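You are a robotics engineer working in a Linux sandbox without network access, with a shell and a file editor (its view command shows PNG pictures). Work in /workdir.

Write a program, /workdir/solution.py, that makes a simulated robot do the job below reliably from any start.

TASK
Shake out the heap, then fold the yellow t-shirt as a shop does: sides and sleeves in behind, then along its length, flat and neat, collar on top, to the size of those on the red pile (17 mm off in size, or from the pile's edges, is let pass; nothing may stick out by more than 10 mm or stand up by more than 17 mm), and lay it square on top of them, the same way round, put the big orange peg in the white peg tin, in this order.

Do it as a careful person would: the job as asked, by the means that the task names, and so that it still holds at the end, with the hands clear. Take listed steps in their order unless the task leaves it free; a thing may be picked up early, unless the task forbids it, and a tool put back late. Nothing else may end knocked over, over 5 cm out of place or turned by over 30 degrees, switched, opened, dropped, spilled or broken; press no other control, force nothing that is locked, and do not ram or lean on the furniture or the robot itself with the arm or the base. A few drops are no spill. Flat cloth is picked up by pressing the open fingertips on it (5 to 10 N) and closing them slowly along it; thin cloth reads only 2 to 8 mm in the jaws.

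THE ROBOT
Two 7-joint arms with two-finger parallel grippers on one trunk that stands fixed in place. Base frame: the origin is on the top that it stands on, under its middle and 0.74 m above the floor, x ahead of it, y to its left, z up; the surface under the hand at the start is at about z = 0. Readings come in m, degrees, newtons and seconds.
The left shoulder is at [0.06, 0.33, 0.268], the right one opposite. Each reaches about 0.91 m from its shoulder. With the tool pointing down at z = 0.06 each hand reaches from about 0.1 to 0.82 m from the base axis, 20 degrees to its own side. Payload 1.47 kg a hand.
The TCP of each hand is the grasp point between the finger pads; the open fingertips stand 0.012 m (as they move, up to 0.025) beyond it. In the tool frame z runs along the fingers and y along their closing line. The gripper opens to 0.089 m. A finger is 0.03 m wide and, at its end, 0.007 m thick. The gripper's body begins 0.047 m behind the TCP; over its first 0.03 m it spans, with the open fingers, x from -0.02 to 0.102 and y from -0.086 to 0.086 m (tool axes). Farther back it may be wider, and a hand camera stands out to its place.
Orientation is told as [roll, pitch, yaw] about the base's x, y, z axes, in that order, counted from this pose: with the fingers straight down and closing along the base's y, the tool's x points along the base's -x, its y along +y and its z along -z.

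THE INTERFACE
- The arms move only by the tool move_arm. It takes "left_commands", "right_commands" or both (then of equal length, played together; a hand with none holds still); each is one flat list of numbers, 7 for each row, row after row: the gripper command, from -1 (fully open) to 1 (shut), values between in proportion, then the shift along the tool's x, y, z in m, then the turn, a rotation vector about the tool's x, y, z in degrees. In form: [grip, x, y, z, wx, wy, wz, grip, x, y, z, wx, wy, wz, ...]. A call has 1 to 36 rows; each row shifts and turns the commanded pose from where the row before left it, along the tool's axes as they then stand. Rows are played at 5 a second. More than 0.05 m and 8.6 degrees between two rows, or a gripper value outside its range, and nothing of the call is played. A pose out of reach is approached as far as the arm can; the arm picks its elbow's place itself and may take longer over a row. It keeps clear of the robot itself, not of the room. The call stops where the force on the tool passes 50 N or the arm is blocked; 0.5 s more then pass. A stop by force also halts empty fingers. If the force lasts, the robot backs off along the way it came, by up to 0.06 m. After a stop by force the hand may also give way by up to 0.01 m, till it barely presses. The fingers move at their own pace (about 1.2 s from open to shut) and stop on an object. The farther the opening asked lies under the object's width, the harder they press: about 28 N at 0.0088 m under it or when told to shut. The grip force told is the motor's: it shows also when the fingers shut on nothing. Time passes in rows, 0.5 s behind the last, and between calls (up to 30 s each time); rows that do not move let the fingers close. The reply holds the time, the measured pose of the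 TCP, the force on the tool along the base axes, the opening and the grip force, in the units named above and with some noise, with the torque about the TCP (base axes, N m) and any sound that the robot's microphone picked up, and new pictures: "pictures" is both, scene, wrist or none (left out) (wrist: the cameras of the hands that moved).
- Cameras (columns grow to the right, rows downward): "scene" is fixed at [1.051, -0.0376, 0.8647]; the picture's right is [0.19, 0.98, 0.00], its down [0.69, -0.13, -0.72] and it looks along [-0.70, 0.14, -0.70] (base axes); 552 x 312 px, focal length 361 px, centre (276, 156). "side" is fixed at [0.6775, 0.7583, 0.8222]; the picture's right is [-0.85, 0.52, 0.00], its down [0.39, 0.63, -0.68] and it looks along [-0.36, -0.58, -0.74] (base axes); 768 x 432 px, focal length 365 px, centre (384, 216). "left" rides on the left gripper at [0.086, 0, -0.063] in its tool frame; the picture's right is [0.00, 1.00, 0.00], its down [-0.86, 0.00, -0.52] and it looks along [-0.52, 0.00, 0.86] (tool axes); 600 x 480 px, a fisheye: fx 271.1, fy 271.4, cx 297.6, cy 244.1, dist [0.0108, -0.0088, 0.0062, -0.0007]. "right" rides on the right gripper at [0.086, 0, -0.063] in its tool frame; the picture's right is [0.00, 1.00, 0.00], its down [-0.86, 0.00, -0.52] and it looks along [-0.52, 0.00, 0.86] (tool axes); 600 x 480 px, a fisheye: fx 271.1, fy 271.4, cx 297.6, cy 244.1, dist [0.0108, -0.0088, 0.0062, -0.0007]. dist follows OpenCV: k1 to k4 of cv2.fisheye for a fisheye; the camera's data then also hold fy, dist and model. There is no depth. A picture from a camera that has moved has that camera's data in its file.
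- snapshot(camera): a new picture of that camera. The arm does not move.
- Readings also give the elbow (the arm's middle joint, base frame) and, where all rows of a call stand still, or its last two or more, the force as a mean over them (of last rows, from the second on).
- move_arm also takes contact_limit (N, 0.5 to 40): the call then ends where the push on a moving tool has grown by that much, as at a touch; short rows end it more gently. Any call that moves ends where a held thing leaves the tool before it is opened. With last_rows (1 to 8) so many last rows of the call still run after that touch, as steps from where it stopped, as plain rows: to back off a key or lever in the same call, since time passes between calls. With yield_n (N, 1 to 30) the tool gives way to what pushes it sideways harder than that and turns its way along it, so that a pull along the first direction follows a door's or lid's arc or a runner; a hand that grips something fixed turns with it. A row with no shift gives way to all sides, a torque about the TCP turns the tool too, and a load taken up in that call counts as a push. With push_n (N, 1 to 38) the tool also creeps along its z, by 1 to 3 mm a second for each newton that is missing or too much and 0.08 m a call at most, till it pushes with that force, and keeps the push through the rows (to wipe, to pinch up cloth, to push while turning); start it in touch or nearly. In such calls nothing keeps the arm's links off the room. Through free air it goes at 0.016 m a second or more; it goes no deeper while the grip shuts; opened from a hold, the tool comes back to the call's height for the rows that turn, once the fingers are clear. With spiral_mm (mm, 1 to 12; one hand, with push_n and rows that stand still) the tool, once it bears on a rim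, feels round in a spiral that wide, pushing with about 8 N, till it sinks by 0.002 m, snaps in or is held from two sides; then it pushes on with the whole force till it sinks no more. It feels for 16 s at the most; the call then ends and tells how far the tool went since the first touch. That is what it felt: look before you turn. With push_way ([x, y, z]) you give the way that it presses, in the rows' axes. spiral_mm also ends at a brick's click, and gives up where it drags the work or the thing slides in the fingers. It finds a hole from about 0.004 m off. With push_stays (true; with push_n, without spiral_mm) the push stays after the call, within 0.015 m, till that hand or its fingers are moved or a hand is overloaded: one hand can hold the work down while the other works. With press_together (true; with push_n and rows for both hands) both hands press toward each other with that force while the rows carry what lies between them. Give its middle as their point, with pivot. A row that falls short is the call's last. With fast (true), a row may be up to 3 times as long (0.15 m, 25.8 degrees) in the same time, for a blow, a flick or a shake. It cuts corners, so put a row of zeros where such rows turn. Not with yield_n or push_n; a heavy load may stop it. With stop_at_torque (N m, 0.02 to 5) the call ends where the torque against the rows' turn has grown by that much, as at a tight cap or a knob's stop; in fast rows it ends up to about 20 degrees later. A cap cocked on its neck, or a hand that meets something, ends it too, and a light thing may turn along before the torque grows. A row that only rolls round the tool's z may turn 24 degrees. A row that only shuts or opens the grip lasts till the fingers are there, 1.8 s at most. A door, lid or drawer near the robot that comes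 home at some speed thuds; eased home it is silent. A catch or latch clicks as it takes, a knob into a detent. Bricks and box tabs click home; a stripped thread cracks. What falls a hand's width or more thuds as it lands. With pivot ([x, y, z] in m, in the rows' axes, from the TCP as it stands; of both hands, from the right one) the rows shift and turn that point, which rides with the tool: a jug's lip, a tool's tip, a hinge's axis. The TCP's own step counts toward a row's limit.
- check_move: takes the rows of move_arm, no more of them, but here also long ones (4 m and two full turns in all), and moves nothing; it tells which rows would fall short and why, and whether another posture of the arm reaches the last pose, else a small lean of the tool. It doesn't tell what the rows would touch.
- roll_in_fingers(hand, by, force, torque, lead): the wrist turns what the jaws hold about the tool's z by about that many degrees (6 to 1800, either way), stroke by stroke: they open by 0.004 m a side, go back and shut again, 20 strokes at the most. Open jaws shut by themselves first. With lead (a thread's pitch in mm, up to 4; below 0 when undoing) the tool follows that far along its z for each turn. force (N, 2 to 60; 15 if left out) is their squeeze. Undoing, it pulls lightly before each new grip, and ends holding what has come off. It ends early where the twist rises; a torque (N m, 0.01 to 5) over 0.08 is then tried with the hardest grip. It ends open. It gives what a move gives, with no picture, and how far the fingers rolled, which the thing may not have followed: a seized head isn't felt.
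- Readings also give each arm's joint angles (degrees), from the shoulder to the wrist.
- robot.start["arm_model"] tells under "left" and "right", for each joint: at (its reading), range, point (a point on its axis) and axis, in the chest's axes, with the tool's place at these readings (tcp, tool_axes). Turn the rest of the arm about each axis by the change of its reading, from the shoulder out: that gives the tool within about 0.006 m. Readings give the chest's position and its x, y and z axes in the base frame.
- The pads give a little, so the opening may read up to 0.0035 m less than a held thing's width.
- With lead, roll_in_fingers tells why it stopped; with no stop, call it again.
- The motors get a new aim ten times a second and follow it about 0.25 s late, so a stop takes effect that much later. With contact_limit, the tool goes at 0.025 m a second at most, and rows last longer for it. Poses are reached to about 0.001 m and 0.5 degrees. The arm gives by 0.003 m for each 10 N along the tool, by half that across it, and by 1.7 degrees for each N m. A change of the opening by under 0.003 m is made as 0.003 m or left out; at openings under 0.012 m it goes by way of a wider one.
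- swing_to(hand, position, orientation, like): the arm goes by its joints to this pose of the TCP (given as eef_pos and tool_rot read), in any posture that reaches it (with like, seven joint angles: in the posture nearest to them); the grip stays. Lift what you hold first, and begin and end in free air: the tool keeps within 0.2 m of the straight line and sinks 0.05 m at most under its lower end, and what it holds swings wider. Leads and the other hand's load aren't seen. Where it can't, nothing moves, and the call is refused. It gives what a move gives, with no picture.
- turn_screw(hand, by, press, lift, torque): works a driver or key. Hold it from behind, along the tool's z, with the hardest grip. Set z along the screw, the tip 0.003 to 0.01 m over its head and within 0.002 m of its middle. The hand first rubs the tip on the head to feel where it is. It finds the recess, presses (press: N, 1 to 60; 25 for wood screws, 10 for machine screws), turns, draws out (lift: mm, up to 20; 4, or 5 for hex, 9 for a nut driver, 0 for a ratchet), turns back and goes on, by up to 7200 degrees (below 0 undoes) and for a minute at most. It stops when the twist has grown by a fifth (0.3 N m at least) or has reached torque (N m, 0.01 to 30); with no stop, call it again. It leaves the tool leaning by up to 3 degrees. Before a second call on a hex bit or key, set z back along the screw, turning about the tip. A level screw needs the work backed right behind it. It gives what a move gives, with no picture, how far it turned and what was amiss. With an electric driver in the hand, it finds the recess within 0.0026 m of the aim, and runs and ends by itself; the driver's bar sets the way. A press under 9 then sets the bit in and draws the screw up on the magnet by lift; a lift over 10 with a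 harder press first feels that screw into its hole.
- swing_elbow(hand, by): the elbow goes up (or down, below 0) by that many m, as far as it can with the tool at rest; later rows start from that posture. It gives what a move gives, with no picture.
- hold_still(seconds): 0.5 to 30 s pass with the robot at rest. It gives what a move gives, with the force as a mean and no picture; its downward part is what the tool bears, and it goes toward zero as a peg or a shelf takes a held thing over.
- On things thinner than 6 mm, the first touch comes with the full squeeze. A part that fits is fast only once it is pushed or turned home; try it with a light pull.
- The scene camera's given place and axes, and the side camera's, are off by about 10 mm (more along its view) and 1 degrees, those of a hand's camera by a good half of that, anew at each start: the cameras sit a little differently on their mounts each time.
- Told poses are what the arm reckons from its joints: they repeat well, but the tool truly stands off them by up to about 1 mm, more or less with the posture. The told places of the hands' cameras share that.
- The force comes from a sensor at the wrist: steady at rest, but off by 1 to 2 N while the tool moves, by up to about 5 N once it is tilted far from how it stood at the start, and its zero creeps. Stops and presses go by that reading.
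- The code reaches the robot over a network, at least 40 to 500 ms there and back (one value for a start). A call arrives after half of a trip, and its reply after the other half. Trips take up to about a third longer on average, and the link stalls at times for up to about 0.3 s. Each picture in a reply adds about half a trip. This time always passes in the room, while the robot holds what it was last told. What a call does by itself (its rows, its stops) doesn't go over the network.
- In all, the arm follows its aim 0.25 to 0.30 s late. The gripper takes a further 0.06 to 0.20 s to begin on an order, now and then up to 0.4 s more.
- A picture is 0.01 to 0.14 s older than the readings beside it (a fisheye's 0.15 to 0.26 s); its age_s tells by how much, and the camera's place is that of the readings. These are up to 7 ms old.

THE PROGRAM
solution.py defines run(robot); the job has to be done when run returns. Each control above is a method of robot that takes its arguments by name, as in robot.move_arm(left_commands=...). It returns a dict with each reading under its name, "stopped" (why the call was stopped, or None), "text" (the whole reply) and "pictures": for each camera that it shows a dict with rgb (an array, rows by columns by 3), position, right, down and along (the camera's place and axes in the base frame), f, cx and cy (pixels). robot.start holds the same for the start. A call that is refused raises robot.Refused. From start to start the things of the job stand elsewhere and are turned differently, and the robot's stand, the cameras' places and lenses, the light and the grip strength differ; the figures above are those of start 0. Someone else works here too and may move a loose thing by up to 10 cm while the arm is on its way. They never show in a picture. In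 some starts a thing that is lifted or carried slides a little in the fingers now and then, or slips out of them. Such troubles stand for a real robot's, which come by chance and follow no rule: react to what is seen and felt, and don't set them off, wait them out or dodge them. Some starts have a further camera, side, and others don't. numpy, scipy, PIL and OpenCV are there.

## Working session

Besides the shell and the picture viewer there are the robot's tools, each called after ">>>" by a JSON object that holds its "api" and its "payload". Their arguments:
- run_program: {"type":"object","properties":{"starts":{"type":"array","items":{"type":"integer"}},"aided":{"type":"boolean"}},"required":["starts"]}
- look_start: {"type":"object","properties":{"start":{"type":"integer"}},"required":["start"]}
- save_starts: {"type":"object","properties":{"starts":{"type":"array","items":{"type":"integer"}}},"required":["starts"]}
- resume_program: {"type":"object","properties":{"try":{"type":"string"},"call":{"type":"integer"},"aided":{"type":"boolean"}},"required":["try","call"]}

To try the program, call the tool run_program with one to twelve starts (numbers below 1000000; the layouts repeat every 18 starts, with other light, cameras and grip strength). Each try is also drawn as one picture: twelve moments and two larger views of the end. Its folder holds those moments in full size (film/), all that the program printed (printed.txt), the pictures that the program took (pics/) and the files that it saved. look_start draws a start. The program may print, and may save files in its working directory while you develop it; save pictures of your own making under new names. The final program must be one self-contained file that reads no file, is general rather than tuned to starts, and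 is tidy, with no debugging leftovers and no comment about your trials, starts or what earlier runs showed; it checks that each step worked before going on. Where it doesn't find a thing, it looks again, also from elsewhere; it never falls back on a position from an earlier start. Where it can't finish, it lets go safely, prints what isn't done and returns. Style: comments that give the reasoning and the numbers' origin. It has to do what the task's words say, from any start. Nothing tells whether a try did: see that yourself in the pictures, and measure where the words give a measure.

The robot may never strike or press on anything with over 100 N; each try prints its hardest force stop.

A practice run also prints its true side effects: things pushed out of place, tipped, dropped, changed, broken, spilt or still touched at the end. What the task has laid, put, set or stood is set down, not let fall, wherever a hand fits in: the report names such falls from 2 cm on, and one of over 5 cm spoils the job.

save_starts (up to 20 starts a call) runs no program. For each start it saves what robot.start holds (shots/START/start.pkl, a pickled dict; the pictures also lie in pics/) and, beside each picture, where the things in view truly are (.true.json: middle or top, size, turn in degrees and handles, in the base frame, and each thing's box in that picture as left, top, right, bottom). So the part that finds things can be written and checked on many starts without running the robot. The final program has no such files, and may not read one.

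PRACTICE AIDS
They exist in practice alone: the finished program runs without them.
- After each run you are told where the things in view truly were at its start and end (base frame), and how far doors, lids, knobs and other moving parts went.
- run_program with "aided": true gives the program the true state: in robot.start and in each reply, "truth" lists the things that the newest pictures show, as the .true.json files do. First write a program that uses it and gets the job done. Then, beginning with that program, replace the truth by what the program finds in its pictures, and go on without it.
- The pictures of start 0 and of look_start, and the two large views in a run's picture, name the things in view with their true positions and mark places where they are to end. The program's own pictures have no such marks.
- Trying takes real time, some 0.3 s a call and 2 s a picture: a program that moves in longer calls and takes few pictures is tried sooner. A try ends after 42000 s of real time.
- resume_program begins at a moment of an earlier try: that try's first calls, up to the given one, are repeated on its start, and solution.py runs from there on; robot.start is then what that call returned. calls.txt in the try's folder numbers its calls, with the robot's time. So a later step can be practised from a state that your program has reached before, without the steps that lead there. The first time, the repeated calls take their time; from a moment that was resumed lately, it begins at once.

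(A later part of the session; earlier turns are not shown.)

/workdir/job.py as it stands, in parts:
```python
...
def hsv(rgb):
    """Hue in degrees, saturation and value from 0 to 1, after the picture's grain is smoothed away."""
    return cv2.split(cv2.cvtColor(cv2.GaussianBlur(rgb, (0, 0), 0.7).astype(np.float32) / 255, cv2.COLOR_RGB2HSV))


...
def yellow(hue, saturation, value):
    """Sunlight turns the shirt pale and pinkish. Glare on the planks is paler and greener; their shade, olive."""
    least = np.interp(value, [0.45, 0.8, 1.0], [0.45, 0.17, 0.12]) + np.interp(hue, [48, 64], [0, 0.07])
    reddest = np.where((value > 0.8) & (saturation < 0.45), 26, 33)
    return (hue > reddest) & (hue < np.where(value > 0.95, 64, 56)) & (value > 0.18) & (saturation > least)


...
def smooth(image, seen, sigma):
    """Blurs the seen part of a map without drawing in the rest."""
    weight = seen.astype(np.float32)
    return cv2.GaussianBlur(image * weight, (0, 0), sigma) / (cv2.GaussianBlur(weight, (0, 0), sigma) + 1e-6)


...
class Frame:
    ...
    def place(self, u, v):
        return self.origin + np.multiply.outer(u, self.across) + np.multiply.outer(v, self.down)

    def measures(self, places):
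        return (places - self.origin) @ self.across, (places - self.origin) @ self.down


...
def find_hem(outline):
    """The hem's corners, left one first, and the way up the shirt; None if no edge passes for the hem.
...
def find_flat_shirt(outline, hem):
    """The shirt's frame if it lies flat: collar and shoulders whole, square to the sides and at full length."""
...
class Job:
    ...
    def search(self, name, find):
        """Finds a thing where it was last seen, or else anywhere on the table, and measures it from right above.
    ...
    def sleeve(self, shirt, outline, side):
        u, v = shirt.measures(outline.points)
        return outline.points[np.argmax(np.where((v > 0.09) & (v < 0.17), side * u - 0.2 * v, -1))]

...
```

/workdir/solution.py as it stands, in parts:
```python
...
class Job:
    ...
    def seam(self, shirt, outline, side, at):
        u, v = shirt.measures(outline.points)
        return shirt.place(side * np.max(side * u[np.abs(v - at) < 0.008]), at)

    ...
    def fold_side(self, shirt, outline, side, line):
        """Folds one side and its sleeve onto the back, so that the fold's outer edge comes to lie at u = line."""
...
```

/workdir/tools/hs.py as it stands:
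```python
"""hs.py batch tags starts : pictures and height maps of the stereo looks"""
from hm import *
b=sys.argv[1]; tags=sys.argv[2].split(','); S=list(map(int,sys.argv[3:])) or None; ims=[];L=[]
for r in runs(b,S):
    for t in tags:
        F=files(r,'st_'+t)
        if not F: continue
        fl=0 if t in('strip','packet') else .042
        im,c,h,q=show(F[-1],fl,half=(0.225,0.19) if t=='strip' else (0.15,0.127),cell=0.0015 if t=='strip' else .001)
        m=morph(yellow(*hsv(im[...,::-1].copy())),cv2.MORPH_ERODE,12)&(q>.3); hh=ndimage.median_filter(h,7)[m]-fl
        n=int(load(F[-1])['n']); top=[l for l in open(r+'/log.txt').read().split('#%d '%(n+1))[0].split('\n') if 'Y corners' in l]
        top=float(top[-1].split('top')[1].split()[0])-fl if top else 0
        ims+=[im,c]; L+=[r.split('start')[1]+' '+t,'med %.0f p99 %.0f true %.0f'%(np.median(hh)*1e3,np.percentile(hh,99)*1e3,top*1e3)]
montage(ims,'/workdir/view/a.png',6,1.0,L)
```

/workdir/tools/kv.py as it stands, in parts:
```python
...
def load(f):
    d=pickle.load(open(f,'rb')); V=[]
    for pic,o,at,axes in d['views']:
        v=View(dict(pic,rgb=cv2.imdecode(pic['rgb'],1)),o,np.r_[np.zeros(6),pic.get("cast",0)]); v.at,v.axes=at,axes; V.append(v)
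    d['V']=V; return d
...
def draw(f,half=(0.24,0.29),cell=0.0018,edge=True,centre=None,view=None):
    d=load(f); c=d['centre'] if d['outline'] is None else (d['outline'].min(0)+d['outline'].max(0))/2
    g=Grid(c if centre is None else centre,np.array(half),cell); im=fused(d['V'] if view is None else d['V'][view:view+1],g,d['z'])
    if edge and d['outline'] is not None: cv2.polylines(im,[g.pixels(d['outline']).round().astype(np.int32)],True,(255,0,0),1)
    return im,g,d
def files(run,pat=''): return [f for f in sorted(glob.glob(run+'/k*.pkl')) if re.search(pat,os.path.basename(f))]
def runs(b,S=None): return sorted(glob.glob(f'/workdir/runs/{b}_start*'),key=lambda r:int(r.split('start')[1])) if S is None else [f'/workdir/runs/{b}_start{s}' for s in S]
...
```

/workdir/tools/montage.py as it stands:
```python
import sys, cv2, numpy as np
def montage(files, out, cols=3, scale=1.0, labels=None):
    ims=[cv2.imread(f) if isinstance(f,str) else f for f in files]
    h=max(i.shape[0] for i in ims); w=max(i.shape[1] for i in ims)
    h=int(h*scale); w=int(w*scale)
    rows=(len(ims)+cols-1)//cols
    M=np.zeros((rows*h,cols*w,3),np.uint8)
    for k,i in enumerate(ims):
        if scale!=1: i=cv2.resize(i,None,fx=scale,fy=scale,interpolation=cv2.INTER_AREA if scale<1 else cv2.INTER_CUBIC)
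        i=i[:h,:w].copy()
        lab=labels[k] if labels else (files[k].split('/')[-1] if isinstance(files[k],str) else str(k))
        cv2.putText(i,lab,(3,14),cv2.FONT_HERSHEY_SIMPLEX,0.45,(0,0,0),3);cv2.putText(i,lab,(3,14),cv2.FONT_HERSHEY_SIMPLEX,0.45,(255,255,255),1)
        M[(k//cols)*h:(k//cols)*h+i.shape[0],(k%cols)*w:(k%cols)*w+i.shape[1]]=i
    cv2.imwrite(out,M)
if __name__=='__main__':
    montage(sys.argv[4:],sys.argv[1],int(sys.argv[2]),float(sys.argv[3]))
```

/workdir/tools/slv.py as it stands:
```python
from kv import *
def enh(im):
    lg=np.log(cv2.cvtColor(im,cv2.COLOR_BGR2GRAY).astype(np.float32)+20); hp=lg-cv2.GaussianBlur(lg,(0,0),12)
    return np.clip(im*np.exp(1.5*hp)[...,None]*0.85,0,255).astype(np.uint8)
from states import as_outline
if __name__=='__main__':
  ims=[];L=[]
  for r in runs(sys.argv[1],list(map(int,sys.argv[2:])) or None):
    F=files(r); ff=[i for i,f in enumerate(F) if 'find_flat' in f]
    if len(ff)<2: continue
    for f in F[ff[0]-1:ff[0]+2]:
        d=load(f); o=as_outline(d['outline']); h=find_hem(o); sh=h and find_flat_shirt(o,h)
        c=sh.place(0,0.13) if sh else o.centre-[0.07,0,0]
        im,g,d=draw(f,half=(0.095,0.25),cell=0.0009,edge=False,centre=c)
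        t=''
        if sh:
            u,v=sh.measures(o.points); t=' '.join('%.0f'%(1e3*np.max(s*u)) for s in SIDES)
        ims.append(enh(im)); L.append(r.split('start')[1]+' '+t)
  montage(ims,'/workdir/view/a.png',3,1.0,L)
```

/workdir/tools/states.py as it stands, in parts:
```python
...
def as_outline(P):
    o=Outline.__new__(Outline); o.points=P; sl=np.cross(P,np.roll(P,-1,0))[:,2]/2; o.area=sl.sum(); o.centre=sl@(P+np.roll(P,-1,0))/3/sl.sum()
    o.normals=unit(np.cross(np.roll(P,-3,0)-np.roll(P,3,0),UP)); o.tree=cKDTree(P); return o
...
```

```bash
cd /workdir; for b in 024 025 026; do r=$(ls -d runs/${b}_start* | head -1); echo "=== $b $r"; python3 - $r/solution.py <<'E'
import sys,re
s=open(sys.argv[1]).read()
a=s.index('    def seam('); b=s.index('    def fold_side(')
print(s[a:b]); print(s[s.index('def h_drag') if 'def h_drag' in s else -700:][:1500])
E
grep -h -E "SAY (tips|laid|squared)" runs/${b}_start*/log.txt /dev/null | head -0; for r in runs/${b}_start*; do echo -n "${r##*start}: "; grep -E "SAY (tips)" $r/log.txt | awk '{printf "%s/%s ",$3,$4}'; grep -E "SAY (laid|squared)" $r/log.txt | sed -E 's/.*top ([0-9.]+).*/\1/' | tr '\n' ' '; echo; done; done 2>&1 | cut -c1-200
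```

```text
ls: cannot access 'runs/024_start*': No such file or directory
=== 024 
Traceback (most recent call last):
  File "<stdin>", line 2, in <module>
FileNotFoundError: [Errno 2] No such file or directory: '/solution.py'
grep: runs/024_start*/log.txt: No such file or directory
*: grep: runs/024_start*/log.txt: No such file or directory
grep: runs/024_start*/log.txt: No such file or directory

ls: cannot access 'runs/025_start*': No such file or directory
=== 025 
Traceback (most recent call last):
  File "<stdin>", line 2, in <module>
FileNotFoundError: [Errno 2] No such file or directory: '/solution.py'
grep: runs/025_start*/log.txt: No such file or directory
*: grep: runs/025_start*/log.txt: No such file or directory
grep: runs/025_start*/log.txt: No such file or directory

=== 026 runs/026_start112
    def seam(self, shirt, outline, side, at):
        u, v = shirt.measures(outline.points)
        return shirt.place(side * np.max(side * u[np.abs(v - at) < 0.008]), at)

    def drag(self, shirt, outline, side, lift):
        """Drags the shirt by one sleeve, so that the other one rolls out from under itself as it trails.

        With `lift`, the second hand holds the trailing shoulder up at first, and that sleeve hangs free.
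        """
        # Pulled by a sleeve, the shirt creeps toward its collar; pulling a little the other way offsets that.
        outward = side * LEFTWARD
        way = (outward + heading(0) / 4) * SLEEVE_DRAG
        sleeve = self.sleeve(shirt, outline, side)
        if lift:
            edges = np.array([sleeve, outline.nearest(shirt.place(-side * 0.15, 0.05))])[::side]
            inward = np.array([-outward, heading(azimuth(shirt.down) + 30 * side)])[::side]
            move = self.take(self.arms.move(*BOTH), edges, inward, [0, -90 * side][::side], heights=SIDE_HEIGHTS)
            raised = column([0, 1][::side]) * (UP * SHOULDER_LIFT + outward * 0.008)
            move.by(raised, step=0.03).wait().by(way - raised + UP * 0.004, step=0.02).release(-inward).play()
        else:
            move = self.take(self.alone(BOTH[side < 0]), sleeve, -outward, 0, heights=SIDE_HEIGHTS)
            move.by(way + UP * 0.004, step=0.02).release(outward).play()
        self.last_seen["shirt"] = outline.centre + 0.8 * way
        return self.find_flat()

    def free_sleeves(self, shirt, outline):
        """Hung by its hem, the shirt comes down on its sleeves' tips. One drag to each side frees them."""
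        shirt, outline = self.drag(shirt, outline, self.roomy_side, lift=False)
        # The pinch has pressed the first sleeve's tuck too tight for it to roll out by itself.
        return self.drag(shirt, outline, -self.roomy_side, lift=True)

    # ----- folding -----


def h_drag(j, r, *a):
    u, v = r[0].measures(r[1].points); say('tips %.3f %.3f' % (u.max(), -u.min()), 't', int(j.arms.reading['clock']))
after('drag', h_drag)
def main(robot):
    global SHOULDER_LIFT
    j = Job(robot); j.survey(); j.last_try = True
    SHOULDER_LIFT = 0.07 if START % 2 else 0.09
    j.attempt(j.fold_and_stack, 1)
    say('peg', j.attempt(j.put_peg_away, 4))
    j.stacked = False; SHOULDER_LIFT = 0.05 if START % 2 else 0.07
    _fs = j.free_sleeves
    def fs(*a):
        if j.arms.reading['clock'] > 760: raise Setback('late')
        return _fs(*a)
    j.free_sleeves = fs
    j.attempt(j.fold_and_stack, 1)
    j.attempt(j.return_pile, 3); j.let_go()

112: 0.195/0.239 0.203/0.209 0.240/0.207 0.083 0.083 
119: 0.248/0.199 0.233/0.206 0.246/0.234 0.071 0.071 
200: 0.205/0.237 0.197/0.239 
201: 0.200/0.243 0.213/0.238 0.220/0.251 0.079 
203: 0.233/0.202 0.249/0.235 0.227/0.200 0.242/0.232 0.076 0.076 0.08 0.08 
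206: 0.228/0.213 0.252/0.210 0.073 
207: 0.231/0.195 0.250/0.218 0.242/0.241 0.251/0.232 0.072 0.073 0.079 0.08 
208: 0.223/0.241 0.244/0.222 
210: 0.239/0.214 0.246/0.233 0.229/0.211 0.248/0.237 0.073 0.074 0.078 0.078 
211: 0.243/0.228 0.252/0.233 0.077 0.077 
212: 
215: 0.227/0.245 0.199/0.239 0.218/0.255 0.076 0.077 
```

```bash
cd /workdir; ls runs | sed 's/_.*//' | uniq -c | tr '\n' ' '; grep -n -A22 "def pat" exp/e01[6-9].py exp/e02*.py | cut -c1-220 | head -60; for r in runs/017_start* runs/018_start*; do echo -n "${r##*/}: "; grep -E "^#|Y corners" $r/log.txt | awk '/^#/{w=$3} /Y corners/{for(i=1;i<=NF;i++) if($i=="top") printf "%s:%s ", w, $(i+1)}' | tr ' ' '\n' | tail -5 | tr '\n' ' '; echo; done | cut -c1-250
```

```text
      1 002       1 003       4 004      12 005       1 007       1 008       1 009       1 010      12 011       8 012      12 013      12 014       6 015       4 016      12 017       6 018      12 019      12 020      12 021      12 022      12 023      12 026      12 027 017_start0: _run_code/survey:0.111 search/views_of:0.111 search/views_of:0.111 search/views_of:0.111 search/views_of:0.111 
017_start1: put_peg_away/take_peg:0.041 search/views_of:0.041 search/views_of:0.041 put_peg_away/views_of:0.041 put_peg_away/views_of:0.041 
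017_start13: put_peg_away/take_peg:0.027 search/views_of:0.027 search/views_of:0.027 put_peg_away/views_of:0.027 put_peg_away/views_of:0.027 
017_start15: put_peg_away/take_peg:0.028 search/views_of:0.028 search/views_of:0.028 put_peg_away/views_of:0.028 put_peg_away/views_of:0.028 
017_start16: _run_code/survey:0.111 search/views_of:0.111 search/views_of:0.111 search/views_of:0.111 search/views_of:0.111 
017_start17: put_peg_away/take_peg:0.085 search/views_of:0.085 search/views_of:0.085 put_peg_away/views_of:0.085 put_peg_away/views_of:0.085 
017_start2: put_peg_away/take_peg:0.053 search/views_of:0.053 search/views_of:0.053 put_peg_away/views_of:0.053 put_peg_away/views_of:0.053 
017_start3: put_peg_away/take_peg:0.028 search/views_of:0.028 search/views_of:0.028 put_peg_away/views_of:0.028 put_peg_away/views_of:0.028 
017_start4: put_peg_away/take_peg:0.036 search/views_of:0.036 search/views_of:0.036 put_peg_away/views_of:0.036 put_peg_away/views_of:0.036 
017_start5: search/views_of:0.037 search/views_of:0.035 search/views_of:0.035 take_side/take:0.035 take_side/take:0.032 
017_start7: put_peg_away/take_peg:0.035 search/views_of:0.035 search/views_of:0.035 put_peg_away/views_of:0.035 put_peg_away/views_of:0.035 
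017_start9: search/views_of:0.032 search/views_of:0.032 search/views_of:0.032 search/views_of:0.032 search/views_of:0.032 
018_start0: 
018_start1: 
018_start17: 
018_start3: 
018_start4: 
018_start7: 
```

```bash
cd /workdir; grep -n -i -B1 -A14 "pat\b\|pat(" exp/e017.py | cut -c1-240 | head -50; r=runs/017_start17; grep -n -E "pat|Y corners" $r/log.txt | sed -E 's/Y corners.*top/top/' | tail -30 | cut -c1-120; grep -l "_pat\|pat/" runs/*/log.txt | head -20; for b in 019 020 022 023 026; do for r in runs/${b}_start*; do grep -E "SAY (laid|squared|relaid)" $r/log.txt 2>/dev/null| sed -E 's/.*top ([0-9.]+).*/\1/' | head -1 | tr '\n' ' '; done; echo " <- $b"; done
```

```text
1:SCENE = {'fold_side', 'fold_length', 'stack', 'double_back', 'pat'}
2-L_, R_ = ('left',), BOTH
3-#     sleeves drag  hem   fold end  carry inside lean
4-V = {0: ('one', .08, .045, 30, 15, L_, .028, 0), 1: ('one', .10, .045, 30, 30, L_, .04, 0), 3: ('two', .08, .045, 30, 15, L_, .028, 30),
5-     4: (None, 0, .045, 30, 15, L_, .028, 0), 7: ('one', .07, .045, 30, 30, L_, .02, 30), 17: (None, 0, .03, 30, 0, L_, .04, 30),
6-     2: ('one', .09, .03, 30, 15, L_, .028, 15), 13: ('two', .08, .045, 30, 30, L_, .028, 0),
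7-     5: ('one', .08, .045, 30, 15, R_, .028, 0), 9: ('two', .10, .045, 15, 15, R_, .028, 30), 15: (None, 0, .045, 30, 15, R_, .035, 15),
8-     16: ('one', .08, .045, 30, 15, 'back', 0, 0)}
9-SLEEVES, SLEEVE_DRAG, HEM_PINCH, FOLD_LEAN, END_LEAN, CARRY, CARRY_INSIDE, CARRY_LEAN = V[START % 18]; ROUNDS = 7
10-def say(tag, p): print('%s %.3f x %.3f out %.3f' % (tag, p.width, p.length, p.sticks_out), file=sys.stderr)
11-def loose_flat(j, sh):
12-    o = j.find_shirt(); hem = find_hem(o); s = hem and find_flat_shirt(o, hem)
13-    if not s:
14-        print('not flat', file=sys.stderr); u, v = sh.measures(o.points); body = (v > 0.25) & (v < 0.36)
15-        mid = (np.median(u[body & (u > u.mean())]) + np.median(u[body & (u < u.mean())])) / 2
--
28-    say('stacked', p); print(np.round(pile.frame.measures(p.frame.origin), 3), file=sys.stderr)
29:    p = j.pat(p, PILE_TOP); say('patted', p)
30-def main(robot):
31-    j = Job(robot); j.survey(); pile = j.find_pile()
32-    try:
33-        sh, o = j.spread(); print('FLAT', sh.origin, azimuth(sh.down)); rest(j, sh, o, pile)
34-    except Setback as e:
35-        print('SETBACK', e, file=sys.stderr); traceback.print_exc(file=sys.stdout); j.let_go()
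36-    j.put_peg_away(); print('peg ok', file=sys.stderr)
192:      top 0.043 open 0.28
195:      top 0.041 open 0.26
198:      top 0.296 open 0.13
201:      top 0.296 open 0.13
204:      top 0.105 open 0.23
207:      top 0.093 open 0.26
210:      top 0.093 open 0.26
213:      top 0.093 open 0.26
222:#69 move_ rest/pat t=184.2 (+2.1) real 15 
224:      top 0.09 open 0.26
225:#70 move_ rest/pat t=186.2 (+2.0) real 53 stopped in row 1 (left hand): the force on the tool changed by as much as 
228:      top 0.086 open 0.26
229:#71 move_ rest/pat t=188.6 (+2.4) real 48 
231:      top 0.087 open 0.26
232:#72 move_ rest/pat t=190.6 (+2.0) real 53 stopped in row 1 (left hand): the force on the tool changed by as much as 
235:      top 0.081 open 0.25
236:#73 move_ rest/pat t=192.3 (+1.7) real 34 
238:      top 0.085 open 0.26
239:#74 move_ rest/pat t=194.3 (+2.0) real 41 stopped in row 1 (left hand): the force on the tool changed by as much as 
242:      top 0.082 open 0.26
245:      top 0.085 open 0.26
248:      top 0.085 open 0.26
252:   KEEP 10 ['pat'] (array([0.304, 0.624]), np.float64(0.0366))
258:      top 0.085 open 0.26
261:      top 0.085 open 0.26
265:      top 0.085 open 0.26
275:      top 0.085 open 0.26
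278:      top 0.085 open 0.26
293:      top 0.085 open 0.26
296:      top 0.085 open 0.26
runs/013_start0/log.txt
runs/013_start1/log.txt
runs/013_start14/log.txt
runs/013_start15/log.txt
runs/013_start16/log.txt
runs/013_start2/log.txt
runs/013_start3/log.txt
runs/013_start4/log.txt
runs/013_start5/log.txt
runs/013_start8/log.txt
runs/013_start9/log.txt
runs/014_start0/log.txt
runs/014_start1/log.txt
runs/014_start5/log.txt
runs/015_start10/log.txt
runs/015_start3/log.txt
runs/016_start17/log.txt
runs/017_start0/log.txt
runs/017_start1/log.txt
runs/017_start13/log.txt
 <- 019
 <- 020
0.077 0.078 0.073 0.078 0.072 0.079 0.077 0.076 0.076  <- 022
0.073 0.081 0.078 0.079 0.077 0.071 0.071 0.076 0.075 0.081  <- 023
0.083 0.071 0.079 0.076 0.073 0.072 0.073 0.077 0.076  <- 026
```

```bash
cd /workdir/tools; cat > slv4.py <<'E'
from kv import *
from slv import enh
from states import as_outline
ims=[];L=[]
for r in runs(sys.argv[1],list(map(int,sys.argv[2:])) or None):
    F=files(r); i=[k for k,f in enumerate(F) if 'packet' in f][0]
    for side in (1,-1):
      for f in F[i-5:i-2]:
        d=load(f); o=as_outline(d['outline']); h=find_hem(o); sh=h and find_flat_shirt(o,h)
        c=sh.place(side*.185,0.135)
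        im,g,d=draw(f,half=(0.085,0.078),cell=0.0006,edge=False,centre=c,view=int(side<0))
        lg=np.log(cv2.cvtColor(im,cv2.COLOR_BGR2GRAY).astype(np.float32)+20); m=yellow(*hsv(im[...,::-1].copy())); hp=lg-smooth(lg,m,14)
        im=np.where(m[...,None],np.clip(150+500*cv2.GaussianBlur(hp,(0,0),1),0,255)[...,None]*np.array([.6,1,1]),im*.4).astype(np.uint8)
        ims.append(np.ascontiguousarray(im)); L.append(r.split('start')[1]+' LR'[side])
montage(ims,'/workdir/view/a.png',6,1.0,L)
E
python3 slv4.py 027 317 301 311 306
```

```text
(no output)
```

View /workdir/view/a.png

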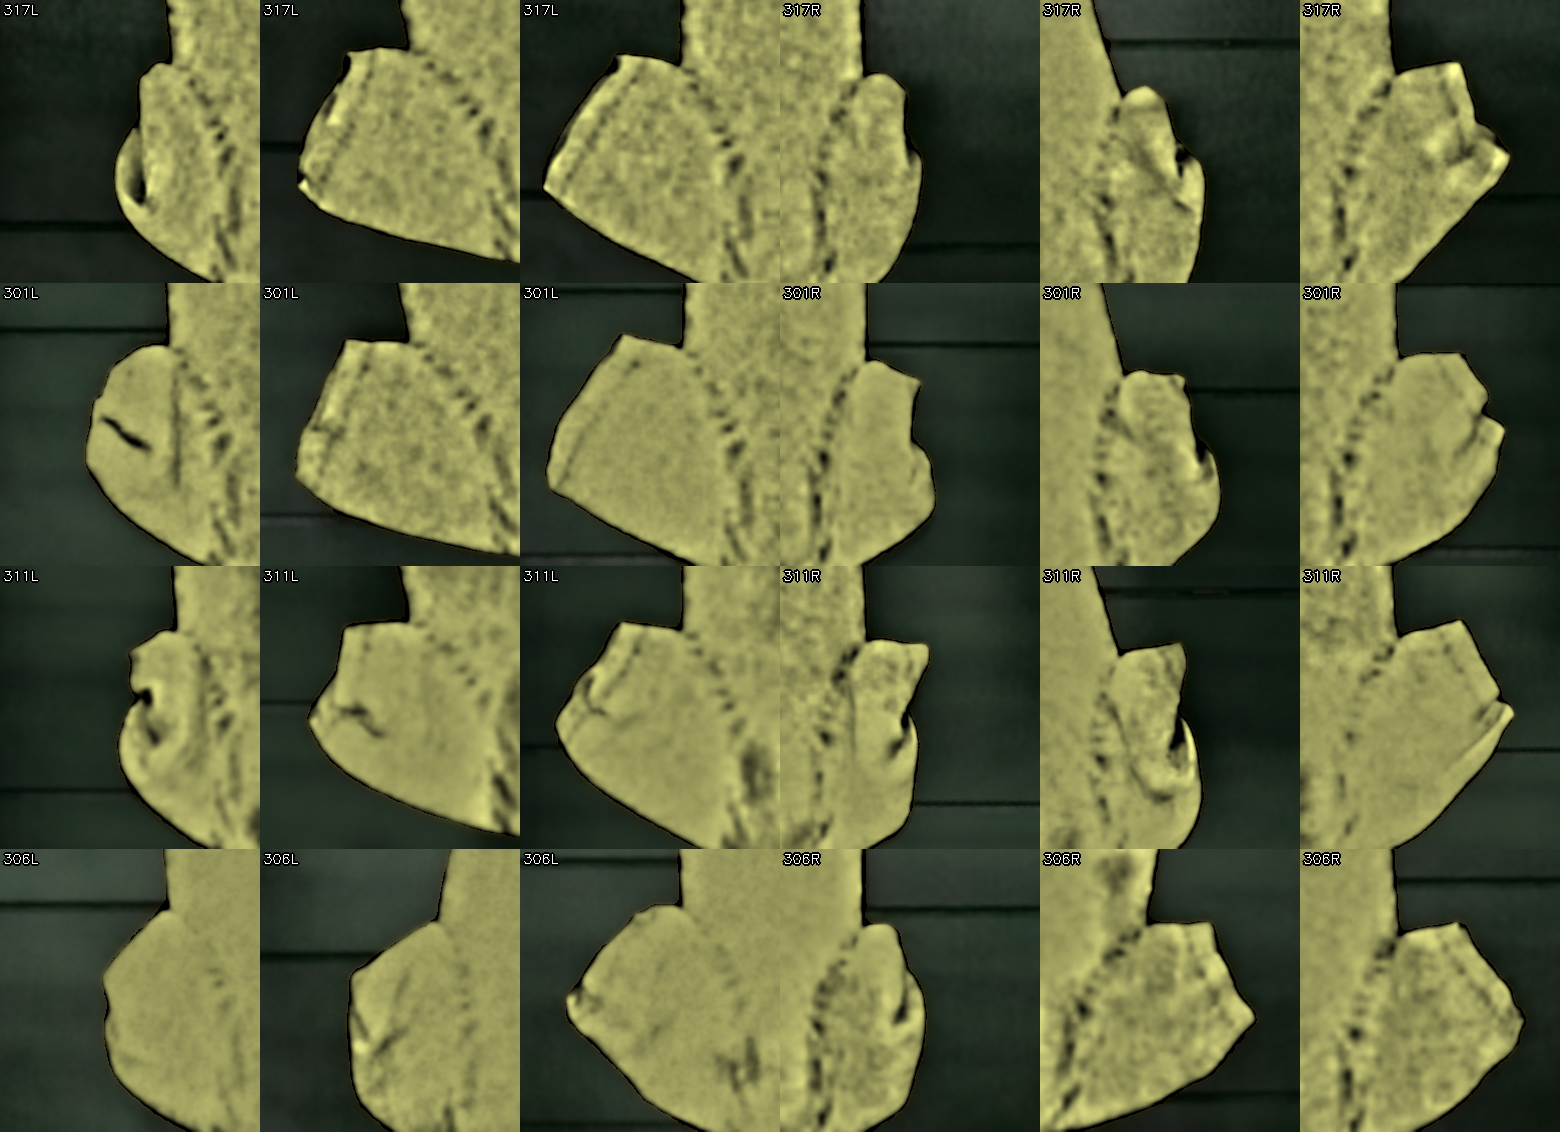

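```bash
cd /workdir/tools; cat > tips.py <<'E'
from kv import *
from states import as_outline
ST={300:76,301:79,302:84,305:83,306:76,308:76,309:76,311:79,312:78,314:84,316:79,317:80}
for b in sys.argv[1:]:
  for r in runs(b):
    F=files(r); s=int(r.split('start')[1])
    idx=[k for k,f in enumerate(F) if 'fold_side' in f and 'fold_side' not in F[k-1]] if b<'027' else [k-2 for k,f in enumerate(F) if 'packet' in f][:1]
    if b<'027':
        T=open(r+'/log.txt').read()
    for i in idx:
        d=load(F[i-1]); o=as_outline(d['outline']); h=find_hem(o); sh=h and find_flat_shirt(o,h)
        if not sh: continue
        if b<'027':
            m=re.search(r'SAY laid.*top ([0-9.]+)',T.split('#%d '%d['n'])[1].split('views_of')[0] if 0 else T[T.index('#%d '%d['n']):]); 
            if not m or 'SETBACK' in T[T.index('#%d '%d['n']):][:m.start()]: continue
            top=float(m.group(1))*1e3
        else: top=ST.get(s,0)
        u,v=sh.measures(o.points); out=[]
        for side in (1,-1):
            tu,tv=sh.measures(Job.sleeve(None,sh,o,side)); tu*=side
            k=np.argmax(np.where((v>.05)&(v<.2),np.hypot(side*u-.135,v-.047)*0+(side*u*.84+v*.54*0.3),-1))
            area=sum(1 for _ in [0])
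            m_=(side*u>.165)&(v<.26); low=v[m_].max() if m_.any() else 0
            out.append('u%.0f v%.0f r%.0f a%.0f low%.0f'%(tu*1e3,tv*1e3,np.hypot(tu-.135,tv-.047)*1e3,np.degrees(np.arctan2(tv-.047,tu-.135)),low*1e3))
        if u.max()<-u.min(): out=out[::-1]
        print(b,'%3d'%s,'top %.0f'%top,' | '.join(out),flush=True)
E
python3 tips.py 022 023 026 027 | sort -k4,4n
```

```text
023 117 top 71 u244 v124 r133 a35 low186 | u243 v123 r132 a35 low255
023 118 top 71 u245 v118 r131 a33 low189 | u239 v113 r123 a32 low190
026 119 top 71 u245 v105 r124 a28 low259 | u234 v107 r116 a31 low179
022  14 top 72 u242 v109 r123 a30 low187 | u231 v130 r127 a41 low194
023 114 top 72 u244 v126 r134 a36 low195 | u216 v133 r118 a47 low258
026 207 top 72 u250 v108 r131 a28 low259 | u217 v91 r93 a28 low167
022  12 top 73 u237 v120 r125 a35 low178 | u236 v121 r125 a36 low184
023 108 top 73 u239 v117 r125 a34 low186 | u231 v130 r127 a41 low183
026 206 top 73 u252 v97 r128 a23 low260 | u200 v91 r78 a34 low133
026 210 top 73 u246 v104 r125 a27 low182 | u232 v101 r110 a29 low174
023 117 top 74 u239 v132 r135 a39 low257 | u238 v115 r123 a34 low177
023 124 top 75 u254 v110 r135 a28 low258 | u207 v126 r107 a48 low179
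022   6 top 76 u260 v102 r136 a24 low259 | u244 v110 r126 a30 low183
022   8 top 76 u253 v104 r131 a26 low251 | u211 v137 r117 a50 low182
023 119 top 76 u250 v106 r130 a27 low188 | u226 v126 r120 a41 low191
026 203 top 76 u248 v113 r131 a30 low259 | u235 v119 r123 a36 low182
026 215 top 76 u255 v95 r129 a22 low233 | u217 v127 r115 a44 low192
027 300 top 76 u247 v115 r131 a31 low204 | u226 v133 r125 a44 low189
027 306 top 76 u240 v114 r125 a33 low232 | u236 v125 r127 a38 low219
027 308 top 76 u236 v121 r126 a36 low233 | u217 v152 r133 a52 low186
027 309 top 76 u242 v100 r119 a26 low193 | u213 v148 r128 a53 low191
022   1 top 77 u232 v118 r121 a36 low225 | u226 v133 r125 a43 low188
022   3 top 77 u234 v112 r118 a33 low175 | u214 v146 r127 a51 low192
023 115 top 77 u255 v112 r137 a28 low248 | u239 v131 r134 a39 low222
026 211 top 77 u252 v105 r131 a26 low259 | u231 v91 r106 a25 low162
022  10 top 78 u249 v110 r130 a29 low260 | u228 v128 r123 a41 low185
022  13 top 78 u251 v111 r133 a29 low230 | u247 v104 r126 a27 low181
023 113 top 78 u246 v109 r127 a29 low188 | u230 v133 r128 a42 low181
026 210 top 78 u248 v101 r125 a26 low259 | u236 v111 r120 a32 low185
027 312 top 78 u243 v98 r120 a25 low192 | u191 v91 r71 a38 low180
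022  15 top 79 u234 v109 r117 a32 low179 | u212 v130 r113 a47 low177
023 114 top 79 u241 v112 r124 a32 low191 | u226 v143 r132 a47 low184
026 201 top 79 u251 v96 r126 a23 low255 | u219 v106 r103 a35 low192
026 207 top 79 u251 v101 r129 a25 low259 | u232 v97 r109 a27 low175
027 301 top 79 u247 v103 r125 a27 low259 | u225 v107 r108 a34 low181
027 311 top 79 u241 v122 r130 a35 low260 | u233 v129 r128 a40 low187
027 316 top 79 u242 v117 r128 a33 low190 | u240 v116 r126 a33 low260
026 203 top 80 u241 v111 r124 a31 low259 | u232 v113 r118 a34 low179
027 317 top 80 u249 v108 r129 a28 low187 | u232 v123 r123 a38 low182
023 110 top 81 u246 v114 r129 a31 low190 | u227 v138 r130 a45 low190
023 125 top 81 u243 v103 r122 a28 low220 | u226 v134 r126 a43 low186
026 112 top 83 u240 v111 r123 a31 low184 | u201 v91 r79 a34 low160
027 305 top 83 u244 v108 r125 a29 low246 | u208 v126 r108 a47 low178
027 302 top 84 u242 v115 r126 a32 low195 | u223 v136 r126 a45 low179
027 314 top 84 u248 v104 r126 a27 low185 | u231 v123 r123 a38 low182
```

```bash
cd /workdir/tools; python3 hs.py 022 strip,packet,stack 14 12 13 10 15
```

```text
(no output)
```

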